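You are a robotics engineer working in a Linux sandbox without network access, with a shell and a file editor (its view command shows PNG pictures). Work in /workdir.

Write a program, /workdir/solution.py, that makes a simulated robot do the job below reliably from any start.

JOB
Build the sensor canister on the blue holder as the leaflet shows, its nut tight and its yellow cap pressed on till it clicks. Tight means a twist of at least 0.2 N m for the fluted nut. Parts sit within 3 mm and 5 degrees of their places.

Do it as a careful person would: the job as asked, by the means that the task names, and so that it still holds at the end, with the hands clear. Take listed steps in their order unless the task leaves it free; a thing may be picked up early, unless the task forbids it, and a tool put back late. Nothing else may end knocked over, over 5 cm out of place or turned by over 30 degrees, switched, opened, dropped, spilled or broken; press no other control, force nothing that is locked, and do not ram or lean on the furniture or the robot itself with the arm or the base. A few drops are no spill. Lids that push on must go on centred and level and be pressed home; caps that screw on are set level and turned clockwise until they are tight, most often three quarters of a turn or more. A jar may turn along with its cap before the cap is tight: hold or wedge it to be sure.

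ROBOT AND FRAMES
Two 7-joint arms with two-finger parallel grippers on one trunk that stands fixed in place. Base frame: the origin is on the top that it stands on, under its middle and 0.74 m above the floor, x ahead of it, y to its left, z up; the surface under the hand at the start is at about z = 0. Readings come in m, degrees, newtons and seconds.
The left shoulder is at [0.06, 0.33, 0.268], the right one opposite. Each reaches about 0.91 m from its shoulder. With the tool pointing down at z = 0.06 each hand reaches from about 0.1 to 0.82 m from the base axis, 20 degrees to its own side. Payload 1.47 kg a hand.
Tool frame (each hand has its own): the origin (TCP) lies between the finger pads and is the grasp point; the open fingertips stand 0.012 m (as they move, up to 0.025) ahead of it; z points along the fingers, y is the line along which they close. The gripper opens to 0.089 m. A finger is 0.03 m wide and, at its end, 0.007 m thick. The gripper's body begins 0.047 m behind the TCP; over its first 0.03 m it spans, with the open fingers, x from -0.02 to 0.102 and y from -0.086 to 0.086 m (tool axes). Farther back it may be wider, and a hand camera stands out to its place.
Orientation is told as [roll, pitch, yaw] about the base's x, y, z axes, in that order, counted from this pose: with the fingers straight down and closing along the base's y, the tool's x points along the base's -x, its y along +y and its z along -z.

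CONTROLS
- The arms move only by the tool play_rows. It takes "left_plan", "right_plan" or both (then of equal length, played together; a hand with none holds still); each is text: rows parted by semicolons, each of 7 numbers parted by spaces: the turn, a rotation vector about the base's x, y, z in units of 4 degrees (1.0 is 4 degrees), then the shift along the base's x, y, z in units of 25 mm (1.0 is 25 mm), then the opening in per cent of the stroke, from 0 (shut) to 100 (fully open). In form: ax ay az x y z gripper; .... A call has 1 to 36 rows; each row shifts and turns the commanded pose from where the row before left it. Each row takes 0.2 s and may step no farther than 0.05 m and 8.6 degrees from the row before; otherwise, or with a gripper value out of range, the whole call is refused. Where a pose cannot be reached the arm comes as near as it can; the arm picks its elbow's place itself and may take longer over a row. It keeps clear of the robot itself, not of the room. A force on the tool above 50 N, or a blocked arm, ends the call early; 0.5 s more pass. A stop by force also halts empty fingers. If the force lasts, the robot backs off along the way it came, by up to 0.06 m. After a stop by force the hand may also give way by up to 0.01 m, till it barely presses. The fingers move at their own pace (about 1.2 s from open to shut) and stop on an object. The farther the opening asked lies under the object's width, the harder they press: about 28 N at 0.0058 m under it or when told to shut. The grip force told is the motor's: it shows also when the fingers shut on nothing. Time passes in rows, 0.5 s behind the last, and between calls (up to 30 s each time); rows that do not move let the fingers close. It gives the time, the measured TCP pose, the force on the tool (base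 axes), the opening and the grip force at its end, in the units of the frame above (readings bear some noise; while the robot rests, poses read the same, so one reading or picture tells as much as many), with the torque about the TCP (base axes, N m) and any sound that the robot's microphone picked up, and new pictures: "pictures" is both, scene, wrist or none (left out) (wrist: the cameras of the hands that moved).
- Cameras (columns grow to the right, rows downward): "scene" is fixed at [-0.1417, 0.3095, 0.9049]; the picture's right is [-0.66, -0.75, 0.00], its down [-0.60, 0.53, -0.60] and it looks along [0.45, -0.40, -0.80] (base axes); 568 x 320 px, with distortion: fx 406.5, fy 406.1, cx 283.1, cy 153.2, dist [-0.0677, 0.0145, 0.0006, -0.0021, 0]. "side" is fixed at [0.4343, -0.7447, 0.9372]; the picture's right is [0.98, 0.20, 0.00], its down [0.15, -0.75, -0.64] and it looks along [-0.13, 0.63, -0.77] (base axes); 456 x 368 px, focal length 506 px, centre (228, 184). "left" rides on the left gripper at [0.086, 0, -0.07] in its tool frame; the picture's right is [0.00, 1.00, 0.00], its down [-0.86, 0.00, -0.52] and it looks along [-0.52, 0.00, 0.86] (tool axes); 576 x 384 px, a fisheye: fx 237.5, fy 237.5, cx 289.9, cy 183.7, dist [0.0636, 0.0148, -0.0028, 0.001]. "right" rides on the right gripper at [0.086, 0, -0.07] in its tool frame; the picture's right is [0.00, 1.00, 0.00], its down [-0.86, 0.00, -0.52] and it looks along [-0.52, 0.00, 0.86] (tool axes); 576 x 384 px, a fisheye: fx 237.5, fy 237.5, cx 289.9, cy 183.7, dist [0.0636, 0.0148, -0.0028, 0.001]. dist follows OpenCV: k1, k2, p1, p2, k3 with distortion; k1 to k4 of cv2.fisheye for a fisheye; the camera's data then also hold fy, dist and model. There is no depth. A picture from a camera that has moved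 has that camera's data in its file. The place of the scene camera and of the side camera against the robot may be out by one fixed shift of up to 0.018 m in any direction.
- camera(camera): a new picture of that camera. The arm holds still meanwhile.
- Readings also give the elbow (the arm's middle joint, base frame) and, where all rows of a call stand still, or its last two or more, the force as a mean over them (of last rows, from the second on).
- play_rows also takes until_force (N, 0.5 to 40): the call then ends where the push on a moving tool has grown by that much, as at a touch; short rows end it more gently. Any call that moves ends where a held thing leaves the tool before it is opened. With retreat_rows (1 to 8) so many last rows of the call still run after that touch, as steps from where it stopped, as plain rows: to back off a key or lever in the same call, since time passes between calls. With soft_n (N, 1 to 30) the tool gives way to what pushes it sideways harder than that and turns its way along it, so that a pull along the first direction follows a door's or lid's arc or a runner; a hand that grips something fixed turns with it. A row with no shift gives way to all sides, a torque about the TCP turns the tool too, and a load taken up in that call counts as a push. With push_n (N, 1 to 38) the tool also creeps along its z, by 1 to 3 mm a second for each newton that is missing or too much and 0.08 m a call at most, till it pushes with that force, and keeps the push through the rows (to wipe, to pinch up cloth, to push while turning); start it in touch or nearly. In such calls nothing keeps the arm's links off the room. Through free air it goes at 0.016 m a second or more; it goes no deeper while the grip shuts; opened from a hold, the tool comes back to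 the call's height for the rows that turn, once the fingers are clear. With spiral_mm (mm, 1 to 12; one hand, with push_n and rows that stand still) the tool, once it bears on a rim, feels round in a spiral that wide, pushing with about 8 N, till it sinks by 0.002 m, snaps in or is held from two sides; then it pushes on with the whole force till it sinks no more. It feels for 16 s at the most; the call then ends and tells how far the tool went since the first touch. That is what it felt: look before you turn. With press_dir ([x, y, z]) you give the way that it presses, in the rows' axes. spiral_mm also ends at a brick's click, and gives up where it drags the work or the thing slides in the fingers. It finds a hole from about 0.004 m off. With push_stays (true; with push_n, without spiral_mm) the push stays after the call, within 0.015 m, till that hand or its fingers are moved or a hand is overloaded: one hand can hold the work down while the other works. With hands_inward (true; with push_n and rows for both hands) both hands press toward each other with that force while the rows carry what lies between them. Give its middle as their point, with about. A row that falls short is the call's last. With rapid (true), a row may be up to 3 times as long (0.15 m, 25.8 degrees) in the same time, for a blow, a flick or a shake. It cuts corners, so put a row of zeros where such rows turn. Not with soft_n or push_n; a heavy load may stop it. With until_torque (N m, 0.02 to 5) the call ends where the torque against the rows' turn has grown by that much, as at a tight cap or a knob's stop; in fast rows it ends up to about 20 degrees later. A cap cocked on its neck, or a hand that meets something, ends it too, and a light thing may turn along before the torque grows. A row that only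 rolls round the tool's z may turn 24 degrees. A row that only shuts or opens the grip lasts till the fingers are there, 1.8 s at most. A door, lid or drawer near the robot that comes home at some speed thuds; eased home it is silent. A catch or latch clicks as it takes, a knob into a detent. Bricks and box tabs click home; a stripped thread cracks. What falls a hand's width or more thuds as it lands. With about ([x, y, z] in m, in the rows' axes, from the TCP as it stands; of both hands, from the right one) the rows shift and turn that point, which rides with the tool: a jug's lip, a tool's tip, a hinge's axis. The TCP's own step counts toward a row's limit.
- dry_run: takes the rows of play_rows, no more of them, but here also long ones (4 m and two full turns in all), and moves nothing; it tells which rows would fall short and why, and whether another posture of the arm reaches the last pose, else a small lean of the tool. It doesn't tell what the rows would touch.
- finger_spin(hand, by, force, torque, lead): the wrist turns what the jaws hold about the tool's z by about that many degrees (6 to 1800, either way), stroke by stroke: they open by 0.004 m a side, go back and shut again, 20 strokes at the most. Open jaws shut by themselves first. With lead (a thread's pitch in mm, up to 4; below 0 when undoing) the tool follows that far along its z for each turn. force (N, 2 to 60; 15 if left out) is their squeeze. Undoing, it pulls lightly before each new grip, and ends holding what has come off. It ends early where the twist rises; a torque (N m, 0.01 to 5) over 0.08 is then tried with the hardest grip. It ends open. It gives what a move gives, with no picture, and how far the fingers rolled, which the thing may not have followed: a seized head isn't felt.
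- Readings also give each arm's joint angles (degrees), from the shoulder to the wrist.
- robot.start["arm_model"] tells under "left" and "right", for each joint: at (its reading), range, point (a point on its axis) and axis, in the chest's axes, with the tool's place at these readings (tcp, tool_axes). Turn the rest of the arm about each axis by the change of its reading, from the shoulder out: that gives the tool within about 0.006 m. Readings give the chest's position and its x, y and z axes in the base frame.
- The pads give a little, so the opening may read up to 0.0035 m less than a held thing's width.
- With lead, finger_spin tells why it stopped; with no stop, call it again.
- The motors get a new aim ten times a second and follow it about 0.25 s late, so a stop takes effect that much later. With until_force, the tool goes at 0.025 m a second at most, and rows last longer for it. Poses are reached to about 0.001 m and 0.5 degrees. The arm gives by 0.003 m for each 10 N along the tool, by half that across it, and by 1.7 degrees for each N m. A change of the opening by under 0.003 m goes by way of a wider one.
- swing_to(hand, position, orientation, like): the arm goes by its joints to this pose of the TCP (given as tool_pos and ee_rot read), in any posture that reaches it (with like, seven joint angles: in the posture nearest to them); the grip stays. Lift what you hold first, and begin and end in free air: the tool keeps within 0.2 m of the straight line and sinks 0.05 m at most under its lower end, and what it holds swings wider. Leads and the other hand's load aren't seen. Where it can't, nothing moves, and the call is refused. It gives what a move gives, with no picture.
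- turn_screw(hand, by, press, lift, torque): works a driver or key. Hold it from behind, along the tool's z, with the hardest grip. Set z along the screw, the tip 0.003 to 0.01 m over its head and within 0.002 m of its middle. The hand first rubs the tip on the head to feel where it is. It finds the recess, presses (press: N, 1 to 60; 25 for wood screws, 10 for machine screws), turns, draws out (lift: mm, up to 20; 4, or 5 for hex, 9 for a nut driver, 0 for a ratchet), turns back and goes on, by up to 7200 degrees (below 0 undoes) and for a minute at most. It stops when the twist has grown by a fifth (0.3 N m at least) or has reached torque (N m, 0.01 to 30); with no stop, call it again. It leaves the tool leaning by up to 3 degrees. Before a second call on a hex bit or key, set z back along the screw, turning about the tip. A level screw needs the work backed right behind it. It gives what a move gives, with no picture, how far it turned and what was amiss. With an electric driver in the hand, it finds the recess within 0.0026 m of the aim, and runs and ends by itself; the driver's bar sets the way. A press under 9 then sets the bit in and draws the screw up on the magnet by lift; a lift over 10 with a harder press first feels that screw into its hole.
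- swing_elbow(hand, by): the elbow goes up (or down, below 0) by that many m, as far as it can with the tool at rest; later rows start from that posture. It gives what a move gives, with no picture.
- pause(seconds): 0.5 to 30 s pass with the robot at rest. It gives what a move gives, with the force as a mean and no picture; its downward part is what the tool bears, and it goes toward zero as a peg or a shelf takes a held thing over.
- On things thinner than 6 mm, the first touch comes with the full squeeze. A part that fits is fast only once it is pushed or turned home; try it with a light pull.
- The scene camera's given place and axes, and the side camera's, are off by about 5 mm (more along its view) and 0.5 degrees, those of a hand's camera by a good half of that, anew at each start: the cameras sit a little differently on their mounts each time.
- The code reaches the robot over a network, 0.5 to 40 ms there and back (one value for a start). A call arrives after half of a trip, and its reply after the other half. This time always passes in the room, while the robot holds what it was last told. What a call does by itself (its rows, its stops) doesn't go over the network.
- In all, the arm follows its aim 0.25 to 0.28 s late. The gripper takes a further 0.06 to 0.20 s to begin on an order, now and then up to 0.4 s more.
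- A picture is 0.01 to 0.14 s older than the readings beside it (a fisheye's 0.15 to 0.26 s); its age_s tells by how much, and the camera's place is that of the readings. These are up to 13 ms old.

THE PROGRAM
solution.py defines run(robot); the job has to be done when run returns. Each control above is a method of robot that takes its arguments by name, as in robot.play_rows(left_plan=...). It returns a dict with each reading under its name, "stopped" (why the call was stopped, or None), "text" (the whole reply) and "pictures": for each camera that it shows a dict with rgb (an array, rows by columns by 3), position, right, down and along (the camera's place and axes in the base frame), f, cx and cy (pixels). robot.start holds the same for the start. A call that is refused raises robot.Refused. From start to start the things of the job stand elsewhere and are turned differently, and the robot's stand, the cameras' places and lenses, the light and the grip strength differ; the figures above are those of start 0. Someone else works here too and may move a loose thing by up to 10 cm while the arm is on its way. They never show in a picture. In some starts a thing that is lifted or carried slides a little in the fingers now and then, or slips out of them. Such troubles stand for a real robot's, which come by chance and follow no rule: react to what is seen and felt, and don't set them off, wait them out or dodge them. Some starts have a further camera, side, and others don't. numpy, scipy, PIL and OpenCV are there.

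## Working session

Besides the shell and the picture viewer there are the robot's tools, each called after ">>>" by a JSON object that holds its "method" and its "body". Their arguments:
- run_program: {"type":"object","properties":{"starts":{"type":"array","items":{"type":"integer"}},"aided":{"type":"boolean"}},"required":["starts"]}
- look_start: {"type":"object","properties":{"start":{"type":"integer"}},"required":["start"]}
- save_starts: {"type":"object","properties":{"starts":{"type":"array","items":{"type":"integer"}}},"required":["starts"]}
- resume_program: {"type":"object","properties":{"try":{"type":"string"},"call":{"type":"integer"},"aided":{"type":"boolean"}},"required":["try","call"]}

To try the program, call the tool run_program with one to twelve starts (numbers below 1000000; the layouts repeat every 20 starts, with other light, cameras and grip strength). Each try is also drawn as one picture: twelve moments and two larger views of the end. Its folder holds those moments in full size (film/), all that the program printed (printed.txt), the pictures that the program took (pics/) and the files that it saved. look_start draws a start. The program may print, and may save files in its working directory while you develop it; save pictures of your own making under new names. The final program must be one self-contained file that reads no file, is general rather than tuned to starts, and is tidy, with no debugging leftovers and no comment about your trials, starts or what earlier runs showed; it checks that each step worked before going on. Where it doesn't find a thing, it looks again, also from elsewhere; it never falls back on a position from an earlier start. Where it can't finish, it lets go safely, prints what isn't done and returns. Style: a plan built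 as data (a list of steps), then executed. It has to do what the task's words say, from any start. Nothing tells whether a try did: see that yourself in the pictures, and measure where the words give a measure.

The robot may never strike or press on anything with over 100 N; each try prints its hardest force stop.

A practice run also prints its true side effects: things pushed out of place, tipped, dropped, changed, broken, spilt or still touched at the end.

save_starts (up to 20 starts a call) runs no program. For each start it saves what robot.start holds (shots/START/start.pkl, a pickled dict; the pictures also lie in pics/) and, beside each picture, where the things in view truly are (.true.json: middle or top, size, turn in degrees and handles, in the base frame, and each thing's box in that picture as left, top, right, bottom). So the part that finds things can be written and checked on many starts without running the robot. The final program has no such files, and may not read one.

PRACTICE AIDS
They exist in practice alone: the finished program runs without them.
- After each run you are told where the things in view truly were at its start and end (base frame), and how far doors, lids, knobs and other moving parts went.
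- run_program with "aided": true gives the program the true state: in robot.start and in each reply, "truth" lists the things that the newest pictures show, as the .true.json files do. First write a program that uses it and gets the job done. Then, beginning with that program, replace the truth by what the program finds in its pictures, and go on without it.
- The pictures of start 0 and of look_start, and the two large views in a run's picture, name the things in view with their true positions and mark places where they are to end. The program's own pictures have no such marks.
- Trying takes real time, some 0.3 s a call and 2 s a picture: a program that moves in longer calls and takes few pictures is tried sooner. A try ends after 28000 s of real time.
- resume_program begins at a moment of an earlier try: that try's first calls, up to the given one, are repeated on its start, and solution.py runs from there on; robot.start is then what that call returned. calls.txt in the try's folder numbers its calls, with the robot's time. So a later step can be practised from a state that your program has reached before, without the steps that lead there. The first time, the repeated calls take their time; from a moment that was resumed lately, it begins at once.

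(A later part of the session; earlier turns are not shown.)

>>> {"method": "run_program", "body": {"starts": [1,2,5,13,18,26,27,0], "aided": true}}

```text
start 1: the program ran to its end; ended at 673 s after 295 calls; force stops 0; side effects: none; picture: runs/022_start1/film.png
truly, at the start (base frame, m): canister foot middle [0.223, 0.166, 0.079], turned -102.0 degrees; ballast disc middle [0.418, 0.145, 0.006], turned -162.0 degrees; ballast disc middle [0.414, 0.051, 0.006], turned -145.0 degrees; nylon spacer middle [0.249, 0.041, 0.005], turned -154.0 degrees; ring battery middle [0.307, 0.169, 0.007], turned -68.0 degrees; logger board middle [0.273, -0.03, 0.006], turned 29.0 degrees; force stave middle [0.392, -0.15, 0.054], turned -90.0 degrees; force stave middle [0.392, -0.205, 0.054], turned -90.0 degrees; force stave middle [0.392, -0.26, 0.054], turned -90.0 degrees; force stave middle [0.452, -0.15, 0.054], turned -90.0 degrees; force stave middle [0.452, -0.205, 0.054], turned -90.0 degrees; force stave middle [0.452, -0.26, 0.054], turned -90.0 degrees; canister lid middle [0.288, -0.308, 0.012], turned 151.0 degrees; fluted nut middle [0.208, -0.33, 0.008], turned 18.0 degrees; marker cap middle [0.232, -0.217, 0.008], turned 7.0 degrees; tennis ball middle [0.35, -0.439, 0.037], turned -75.0 degrees
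truly, at the end (base frame, m): canister foot middle [0.357, 0.0, 0.085], turned -150.0 degrees; ballast disc middle [0.357, 0.0, 0.04], turned -158.0 degrees; ballast disc middle [0.357, 0.0, 0.052], turned -143.0 degrees; nylon spacer middle [0.357, 0.0, 0.063], turned -164.0 degrees; ring battery middle [0.357, 0.0, 0.075], turned -66.0 degrees; logger board middle [0.357, 0.0, 0.088], turned 39.0 degrees; force stave middle [0.382, 0.0, 0.068], turned 90.0 degrees; force stave middle [0.37, -0.023, 0.068], turned 29.0 degrees; force stave middle [0.344, -0.022, 0.068], turned -31.0 degrees; force stave middle [0.345, 0.022, 0.068], turned -150.0 degrees; force stave middle [0.331, 0.0, 0.068], turned -90.0 degrees; force stave middle [0.37, 0.022, 0.068], turned 150.0 degrees; canister lid middle [0.357, 0.0, 0.122], turned 149.0 degrees; fluted nut middle [0.357, 0.0, 0.142], turned -8.0 degrees; marker cap middle [0.357, 0.0, 0.163], turned 13.0 degrees; leaflet middle [0.619, 0.044, 0.133], turned -91.0 degrees
thread on the logger board: the logger board is no longer where it was
sim 673 spirals ['tave', 'tave', 'tave']
The canister is built.

start 2: the program ran to its end; ended at 692 s after 296 calls; force stops 0; side effects: none; picture: runs/022_start2/film.png
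truly, at the start (base frame, m): canister foot middle [0.209, -0.03, 0.079], turned -70.0 degrees; ballast disc middle [0.364, 0.076, 0.006], turned 13.0 degrees; ballast disc middle [0.291, 0.215, 0.006], turned -37.0 degrees; nylon spacer middle [0.183, 0.127, 0.005], turned -40.0 degrees; ring battery middle [0.532, 0.192, 0.007], turned -3.0 degrees; logger board middle [0.372, -0.073, 0.006], turned 118.0 degrees; force stave middle [0.342, -0.25, 0.054], turned -90.0 degrees; force stave middle [0.342, -0.305, 0.054], turned -90.0 degrees; force stave middle [0.342, -0.36, 0.054], turned -90.0 degrees; force stave middle [0.402, -0.25, 0.054], turned -90.0 degrees; force stave middle [0.402, -0.305, 0.054], turned -90.0 degrees; force stave middle [0.402, -0.36, 0.054], turned -90.0 degrees; canister lid middle [0.229, -0.415, 0.012], turned 28.0 degrees; fluted nut middle [0.209, -0.225, 0.008], turned 119.0 degrees; marker cap middle [0.427, -0.161, 0.008], turned -110.0 degrees; leaflet middle [0.574, -0.095, 0.133], turned -89.0 degrees
truly, at the end (base frame, m): canister foot middle [0.307, -0.1, 0.085], turned -92.0 degrees; ballast disc middle [0.307, -0.1, 0.04], turned 1.0 degrees; ballast disc middle [0.307, -0.1, 0.052], turned -40.0 degrees; nylon spacer middle [0.307, -0.1, 0.063], turned -31.0 degrees; ring battery middle [0.307, -0.1, 0.075], turned 6.0 degrees; logger board middle [0.307, -0.1, 0.088], turned 121.0 degrees; force stave middle [0.321, -0.079, 0.068], turned 148.0 degrees; force stave middle [0.319, -0.123, 0.068], turned 27.0 degrees; force stave middle [0.333, -0.101, 0.068], turned 87.0 degrees; force stave middle [0.296, -0.078, 0.068], turned -152.0 degrees; force stave middle [0.293, -0.122, 0.068], turned -32.0 degrees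; force stave middle [0.281, -0.099, 0.068], turned -92.0 degrees; canister lid middle [0.308, -0.1, 0.122], turned 23.0 degrees; fluted nut middle [0.307, -0.1, 0.142], turned 83.0 degrees; marker cap middle [0.307, -0.1, 0.163], turned -142.0 degrees; leaflet middle [0.574, -0.095, 0.133], turned -89.0 degrees
thread on the battery: the battery is no longer where it was
sim 692 spirals ['tave', 'tave', 'tave', 'tave', 'cap']
The canister is built.

start 5: the program ran to its end; ended at 766 s after 324 calls; force stops 0; side effects: none; picture: runs/022_start5/film.png
truly, at the start (base frame, m): canister foot middle [0.11, -0.201, 0.079], turned 115.0 degrees; ballast disc middle [0.192, -0.015, 0.006], turned -54.0 degrees; ballast disc middle [0.285, -0.325, 0.006], turned 136.0 degrees; nylon spacer middle [0.247, 0.104, 0.005], turned -107.0 degrees; ring battery middle [0.484, -0.315, 0.007], turned 90.0 degrees; logger board middle [0.275, -0.042, 0.006], turned -5.0 degrees; force stave middle [0.56, -0.288, 0.054], turned -45.0 degrees; force stave middle [0.599, -0.327, 0.054], turned -45.0 degrees; force stave middle [0.638, -0.366, 0.054], turned -45.0 degrees; force stave middle [0.602, -0.246, 0.054], turned -45.0 degrees; force stave middle [0.641, -0.285, 0.054], turned -45.0 degrees; force stave middle [0.68, -0.324, 0.054], turned -45.0 degrees; canister lid middle [0.493, -0.585, 0.012], turned -96.0 degrees; fluted nut middle [0.405, -0.297, 0.008], turned -58.0 degrees; marker cap middle [0.506, -0.206, 0.008], turned -74.0 degrees; leaflet middle [0.626, -0.01, 0.133], turned -45.0 degrees
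truly, at the end (base frame, m): canister foot middle [0.429, -0.207, 0.085], turned 133.0 degrees; ballast disc middle [0.429, -0.207, 0.052], turned -54.0 degrees; ballast disc middle [0.429, -0.207, 0.04], turned 131.0 degrees; nylon spacer middle [0.429, -0.207, 0.063], turned -116.0 degrees; ring battery middle [0.429, -0.208, 0.075], turned 89.0 degrees; logger board middle [0.429, -0.208, 0.088], turned -12.0 degrees; force stave middle [0.435, -0.232, 0.068], turned 13.0 degrees; force stave middle [0.448, -0.19, 0.068], turned 133.0 degrees; force stave middle [0.405, -0.199, 0.068], turned -108.0 degrees; force stave middle [0.424, -0.182, 0.068], turned -167.0 degrees; force stave middle [0.41, -0.225, 0.068], turned -48.0 degrees; force stave middle [0.454, -0.215, 0.068], turned -108.0 degrees; canister lid middle [0.429, -0.208, 0.122], turned -101.0 degrees; fluted nut middle [0.429, -0.207, 0.142], turned -90.0 degrees; marker cap middle [0.43, -0.207, 0.164], turned -50.0 degrees; leaflet middle [0.626, -0.01, 0.133], turned -45.0 degrees
set the foot into the holder: the foot slipped out of the fingers
set stave 1, pads outward: the stave slipped out of the fingers
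sim 766 spirals ['tave', 'tave', 'tave']
The canister is built.

start 13: the program ran to its end; ended at 496 s after 134 calls; force stops 0; side effects: none; picture: runs/022_start13/film.png
truly, at the start (base frame, m): canister foot middle [0.253, 0.077, 0.079], turned -41.0 degrees; ballast disc middle [0.409, 0.162, 0.006], turned 143.0 degrees; ballast disc middle [0.207, 0.231, 0.006], turned 155.0 degrees; nylon spacer middle [0.407, -0.268, 0.005], turned 24.0 degrees; ring battery middle [0.176, -0.055, 0.007], turned -145.0 degrees; logger board middle [0.388, -0.126, 0.006], turned 150.0 degrees; force stave middle [0.292, -0.25, 0.054], turned -90.0 degrees; force stave middle [0.292, -0.305, 0.054], turned -90.0 degrees; force stave middle [0.292, -0.36, 0.054], turned -90.0 degrees; force stave middle [0.352, -0.25, 0.054], turned -90.0 degrees; force stave middle [0.352, -0.305, 0.054], turned -90.0 degrees; force stave middle [0.352, -0.36, 0.054], turned -90.0 degrees; canister lid middle [0.152, -0.149, 0.012], turned -102.0 degrees; fluted nut middle [0.217, -0.322, 0.008], turned 132.0 degrees; marker cap middle [0.195, -0.388, 0.008], turned 159.0 degrees; tennis ball middle [0.287, -0.557, 0.037], turned -113.0 degrees
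truly, at the end (base frame, m): canister foot middle [0.183, -0.25, 0.021], turned -4.0 degrees; ballast disc middle [0.409, 0.162, 0.006], turned 143.0 degrees; ballast disc middle [0.207, 0.231, 0.006], turned 155.0 degrees; nylon spacer middle [0.407, -0.268, 0.005], turned 24.0 degrees; ring battery middle [0.176, -0.055, 0.007], turned -145.0 degrees; logger board middle [0.388, -0.126, 0.006], turned 150.0 degrees; force stave middle [0.292, -0.25, 0.054], turned -90.0 degrees; force stave middle [0.292, -0.305, 0.054], turned -90.0 degrees; force stave middle [0.292, -0.36, 0.054], turned -90.0 degrees; force stave middle [0.352, -0.25, 0.054], turned -90.0 degrees; force stave middle [0.352, -0.305, 0.054], turned -90.0 degrees; force stave middle [0.352, -0.36, 0.054], turned -90.0 degrees; canister lid middle [0.152, -0.149, 0.012], turned -102.0 degrees; fluted nut middle [0.217, -0.322, 0.008], turned 132.0 degrees; marker cap middle [0.195, -0.388, 0.008], turned 159.0 degrees; thread cap middle [0.207, -0.807, 0.112], turned -90.0 degrees
set the foot into the holder: the foot is not seen in its place
set the foot into the holder: the foot is not to be found
set the foot into the holder: the foot is not to be found
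set the foot into the holder: the foot is not to be found
set the foot into the holder: the foot is no longer where it was
sim 494 spirals []
Not done: set the foot into the holder; thread on the first ballast disc; thread on the second ballast disc; thread on the spacer; thread on the battery; thread on the logger board; set stave 1, pads outward; set stave 2, pads outward; set stave 3, pads outward; set stave 4, pads outward; set stave 5, pads outward; set stave 6, pads outward; put the lid on; put the nut on; tighten the nut; put the cap on; press the cap till it clicks; stand clear

start 18: the program ran to its end; ended at 130 s after 62 calls; force stops 0; side effects: none; picture: runs/022_start18/film.png
truly, at the start (base frame, m): canister foot middle [0.149, 0.114, 0.079], turned -35.0 degrees; ballast disc middle [0.303, 0.003, 0.006], turned 122.0 degrees; ballast disc middle [0.07, -0.215, 0.006], turned -86.0 degrees; nylon spacer middle [0.279, 0.076, 0.005], turned 132.0 degrees; ring battery middle [0.241, -0.204, 0.007], turned -89.0 degrees; logger board middle [0.191, -0.099, 0.006], turned 30.0 degrees; force stave middle [0.489, -0.218, 0.054], turned -45.0 degrees; force stave middle [0.528, -0.257, 0.054], turned -45.0 degrees; force stave middle [0.567, -0.295, 0.054], turned -45.0 degrees; force stave middle [0.532, -0.175, 0.054], turned -45.0 degrees; force stave middle [0.571, -0.214, 0.054], turned -45.0 degrees; force stave middle [0.61, -0.253, 0.054], turned -45.0 degrees; canister lid middle [0.375, -0.464, 0.012], turned -87.0 degrees; fluted nut middle [0.318, -0.238, 0.008], turned -73.0 degrees; marker cap middle [0.276, -0.153, 0.008], turned 23.0 degrees; leaflet middle [0.56, -0.002, 0.133], turned -47.0 degrees
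truly, at the end (base frame, m): canister foot middle [0.359, -0.136, 0.085], turned -45.0 degrees; ballast disc middle [0.359, -0.136, 0.04], turned 123.0 degrees; ballast disc middle [0.07, -0.215, 0.006], turned -86.0 degrees; nylon spacer middle [0.279, 0.076, 0.005], turned 132.0 degrees; ring battery middle [0.241, -0.204, 0.007], turned -89.0 degrees; logger board middle [0.191, -0.099, 0.006], turned 30.0 degrees; force stave middle [0.489, -0.218, 0.054], turned -45.0 degrees; force stave middle [0.528, -0.257, 0.054], turned -45.0 degrees; force stave middle [0.567, -0.295, 0.054], turned -45.0 degrees; force stave middle [0.532, -0.175, 0.054], turned -45.0 degrees; force stave middle [0.571, -0.214, 0.054], turned -45.0 degrees; force stave middle [0.61, -0.253, 0.054], turned -45.0 degrees; canister lid middle [0.375, -0.464, 0.012], turned -87.0 degrees; fluted nut middle [0.318, -0.238, 0.008], turned -73.0 degrees; marker cap middle [0.276, -0.153, 0.008], turned 23.0 degrees; tennis ball middle [0.729, -0.282, 0.037], turned -43.0 degrees
thread on the second ballast disc: the left arm was stopped on its way
thread on the second ballast disc: the left arm was stopped on its way
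thread on the second ballast disc: the left arm was stopped on its way
thread on the second ballast disc: the left arm was stopped on its way
thread on the second ballast disc: the left arm was stopped on its way
sim 128 spirals []
Not done: thread on the second ballast disc; thread on the spacer; thread on the battery; thread on the logger board; set stave 1, pads outward; set stave 2, pads outward; set stave 3, pads outward; set stave 4, pads outward; set stave 5, pads outward; set stave 6, pads outward; put the lid on; put the nut on; tighten the nut; put the cap on; press the cap till it clicks; stand clear

start 26: the program ran to its end; ended at 675 s after 287 calls; force stops 0; side effects: none; picture: runs/022_start26/film.png
truly, at the start (base frame, m): canister foot middle [0.206, 0.297, 0.079], turned 122.0 degrees; ballast disc middle [0.437, 0.003, 0.006], turned -79.0 degrees; ballast disc middle [0.292, 0.135, 0.006], turned 84.0 degrees; nylon spacer middle [0.395, 0.097, 0.005], turned 35.0 degrees; ring battery middle [0.445, -0.067, 0.007], turned 179.0 degrees; logger board middle [0.254, 0.047, 0.006], turned 65.0 degrees; force stave middle [0.392, -0.15, 0.054], turned -90.0 degrees; force stave middle [0.392, -0.205, 0.054], turned -90.0 degrees; force stave middle [0.392, -0.26, 0.054], turned -90.0 degrees; force stave middle [0.452, -0.15, 0.054], turned -90.0 degrees; force stave middle [0.452, -0.205, 0.054], turned -90.0 degrees; force stave middle [0.452, -0.26, 0.054], turned -90.0 degrees; canister lid middle [0.147, 0.001, 0.012], turned 95.0 degrees; fluted nut middle [0.229, -0.082, 0.008], turned 126.0 degrees; marker cap middle [0.461, -0.317, 0.008], turned 95.0 degrees; leaflet middle [0.599, -0.057, 0.133],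 turned -87.0 degrees
truly, at the end (base frame, m): canister foot middle [0.357, 0.0, 0.085], turned 90.0 degrees; ballast disc middle [0.357, -0.001, 0.04], turned -82.0 degrees; ballast disc middle [0.357, -0.001, 0.052], turned 84.0 degrees; nylon spacer middle [0.357, -0.001, 0.063], turned 50.0 degrees; ring battery middle [0.357, -0.001, 0.075], turned 179.0 degrees; logger board middle [0.357, 0.0, 0.088], turned 67.0 degrees; force stave middle [0.383, 0.0, 0.068], turned 90.0 degrees; force stave middle [0.37, -0.023, 0.068], turned 30.0 degrees; force stave middle [0.344, -0.023, 0.068], turned -29.0 degrees; force stave middle [0.344, 0.022, 0.068], turned -149.0 degrees; force stave middle [0.331, 0.0, 0.068], turned -89.0 degrees; force stave middle [0.37, 0.022, 0.068], turned 151.0 degrees; canister lid middle [0.357, 0.0, 0.122], turned 91.0 degrees; fluted nut middle [0.357, 0.0, 0.142], turned 98.0 degrees; marker cap middle [0.357, 0.0, 0.163], turned 77.0 degrees; leaflet middle [0.599, -0.057, 0.133], turned -87.0 degrees
sim 675 spirals ['tave', 'tave', 'tave', 'tave', 'tave', 'tave']
The canister is built.

start 27: the program ran to its end; ended at 651 s after 292 calls; force stops 0; side effects: none; picture: runs/022_start27/film.png
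truly, at the start (base frame, m): canister foot middle [0.46, -0.134, 0.079], turned 178.0 degrees; ballast disc middle [0.292, -0.118, 0.006], turned 80.0 degrees; ballast disc middle [0.363, -0.297, 0.006], turned -177.0 degrees; nylon spacer middle [0.362, -0.091, 0.005], turned 95.0 degrees; ring battery middle [0.228, -0.053, 0.007], turned -154.0 degrees; logger board middle [0.118, -0.016, 0.006], turned -145.0 degrees; force stave middle [0.56, -0.289, 0.054], turned -45.0 degrees; force stave middle [0.599, -0.327, 0.054], turned -45.0 degrees; force stave middle [0.638, -0.366, 0.054], turned -45.0 degrees; force stave middle [0.602, -0.246, 0.054], turned -45.0 degrees; force stave middle [0.641, -0.285, 0.054], turned -45.0 degrees; force stave middle [0.68, -0.324, 0.054], turned -45.0 degrees; canister lid middle [0.468, -0.479, 0.012], turned 54.0 degrees; fluted nut middle [0.483, -0.319, 0.008], turned -108.0 degrees; marker cap middle [0.586, -0.459, 0.008], turned -34.0 degrees; leaflet middle [0.636, -0.045, 0.133], turned -49.0 degrees
truly, at the end (base frame, m): canister foot middle [0.429, -0.207, 0.085], turned -168.0 degrees; ballast disc middle [0.429, -0.207, 0.052], turned 78.0 degrees; ballast disc middle [0.429, -0.207, 0.04], turned -179.0 degrees; nylon spacer middle [0.429, -0.207, 0.063], turned 96.0 degrees; ring battery middle [0.43, -0.208, 0.075], turned -154.0 degrees; logger board middle [0.43, -0.207, 0.088], turned 119.0 degrees; force stave middle [0.435, -0.232, 0.068], turned 12.0 degrees; force stave middle [0.454, -0.215, 0.068], turned 72.0 degrees; force stave middle [0.424, -0.182, 0.068], turned -168.0 degrees; force stave middle [0.448, -0.19, 0.068], turned 132.0 degrees; force stave middle [0.406, -0.199, 0.068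], turned -108.0 degrees; force stave middle [0.41, -0.225, 0.068], turned -48.0 degrees; canister lid middle [0.429, -0.207, 0.122], turned 48.0 degrees; fluted nut middle [0.429, -0.207, 0.142], turned -115.0 degrees; marker cap middle [0.429, -0.207, 0.163], turned -37.0 degrees; leaflet middle [0.636, -0.045, 0.133], turned -49.0 degrees
put the lid on: the lid slipped out of the fingers
sim 651 spirals ['tave', 'tave']
The canister is built.

start 0: the program ran to its end; ended at 572 s after 277 calls; force stops 0; side effects: none; picture: runs/022_start0/film.png
truly, at the start (base frame, m): canister foot middle [0.249, 0.117, 0.079], turned -76.0 degrees; ballast disc middle [0.44, -0.097, 0.006], turned -13.0 degrees; ballast disc middle [0.373, 0.219, 0.006], turned 161.0 degrees; nylon spacer middle [0.302, -0.057, 0.005], turned 74.0 degrees; ring battery middle [0.353, 0.287, 0.007], turned 125.0 degrees; logger board middle [0.469, -0.036, 0.006], turned 18.0 degrees; force stave middle [0.392, -0.2, 0.054], turned -90.0 degrees; force stave middle [0.392, -0.255, 0.054], turned -90.0 degrees; force stave middle [0.392, -0.31, 0.054], turned -90.0 degrees; force stave middle [0.452, -0.2, 0.054], turned -90.0 degrees; force stave middle [0.452, -0.255, 0.054], turned -90.0 degrees; force stave middle [0.452, -0.31, 0.054], turned -90.0 degrees; canister lid middle [0.275, -0.156, 0.012], turned 41.0 degrees; fluted nut middle [0.295, 0.027, 0.008], turned 121.0 degrees; marker cap middle [0.22, -0.243, 0.008], turned -171.0 degrees; thread cap middle [0.307, -0.703, 0.112], turned -90.0 degrees
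truly, at the end (base frame, m): canister foot middle [0.357, -0.05, 0.085], turned -92.0 degrees; ballast disc middle [0.357, -0.05, 0.04], turned -18.0 degrees; ballast disc middle [0.357, -0.05, 0.052], turned 170.0 degrees; nylon spacer middle [0.357, -0.05, 0.063], turned 80.0 degrees; ring battery middle [0.357, -0.05, 0.075], turned 125.0 degrees; logger board middle [0.357, -0.05, 0.088], turned 10.0 degrees; force stave middle [0.371, -0.028, 0.068], turned 148.0 degrees; force stave middle [0.369, -0.073, 0.068], turned 27.0 degrees; force stave middle [0.383, -0.051, 0.068], turned 87.0 degrees; force stave middle [0.345, -0.027, 0.068], turned -153.0 degrees; force stave middle [0.331, -0.049, 0.068], turned -93.0 degrees; force stave middle [0.343, -0.072, 0.068], turned -33.0 degrees; canister lid middle [0.358, -0.05, 0.122], turned 49.0 degrees; fluted nut middle [0.357, -0.05, 0.142], turned 91.0 degrees; marker cap middle [0.357, -0.05, 0.163], turned -174.0 degrees; leaflet middle [0.617, -0.153, 0.133], turned -91.0 degrees
sim 572 spirals ['tave']
The canister is built.
```

```bash
cd /workdir && wc -l src/*.py && cat build.sh && cat tmp/lg.sh && ls runs | tail -20
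```

```text
  136 src/a_base.py
  193 src/b_view.py
  218 src/c_things.py
  242 src/d_find.py
  184 src/e_arm.py
   55 src/f_space.py
   97 src/g_scene.py
  274 src/h_pilot.py
  364 src/i_job.py
 1763 total
#!/bin/bash
# ./build.sh [dev [extra.py]]
cd /workdir
if [ "$1" = dev ]; then cat src/*.py tmp/hooks.py $2 > solution.py; else cat src/*.py > solution.py; fi
python -c "import ast;ast.parse(open('solution.py').read())" && wc -l solution.py
#!/bin/bash
# lg.sh run from to [width]
awk -v a=$2 -v b=$3 '/^#/{n=substr($1,2)+0} n>=a && n<=b' /workdir/runs/$1/log.txt | sed -E 's/ w[0-9]+//; s/thread_ring\/|bring_over_rod\/|approach\/follow\/|set_stave\///g; s/ Tz [-0-9.]+//; s/; the commanded pose.*//; s/the force on the tool changed by as much as was asked/TOUCH/; s/truth-belief \(tool axes\)/T-B/' | cut -c1-${4:-190}
017_start0
018_start0
019_start13
019_start18
019_start2
019_start24
019_start26
019_start27
019_start28
019_start5
020_start0
021_start4
022_start0
022_start1
022_start13
022_start18
022_start2
022_start26
022_start27
022_start5
```

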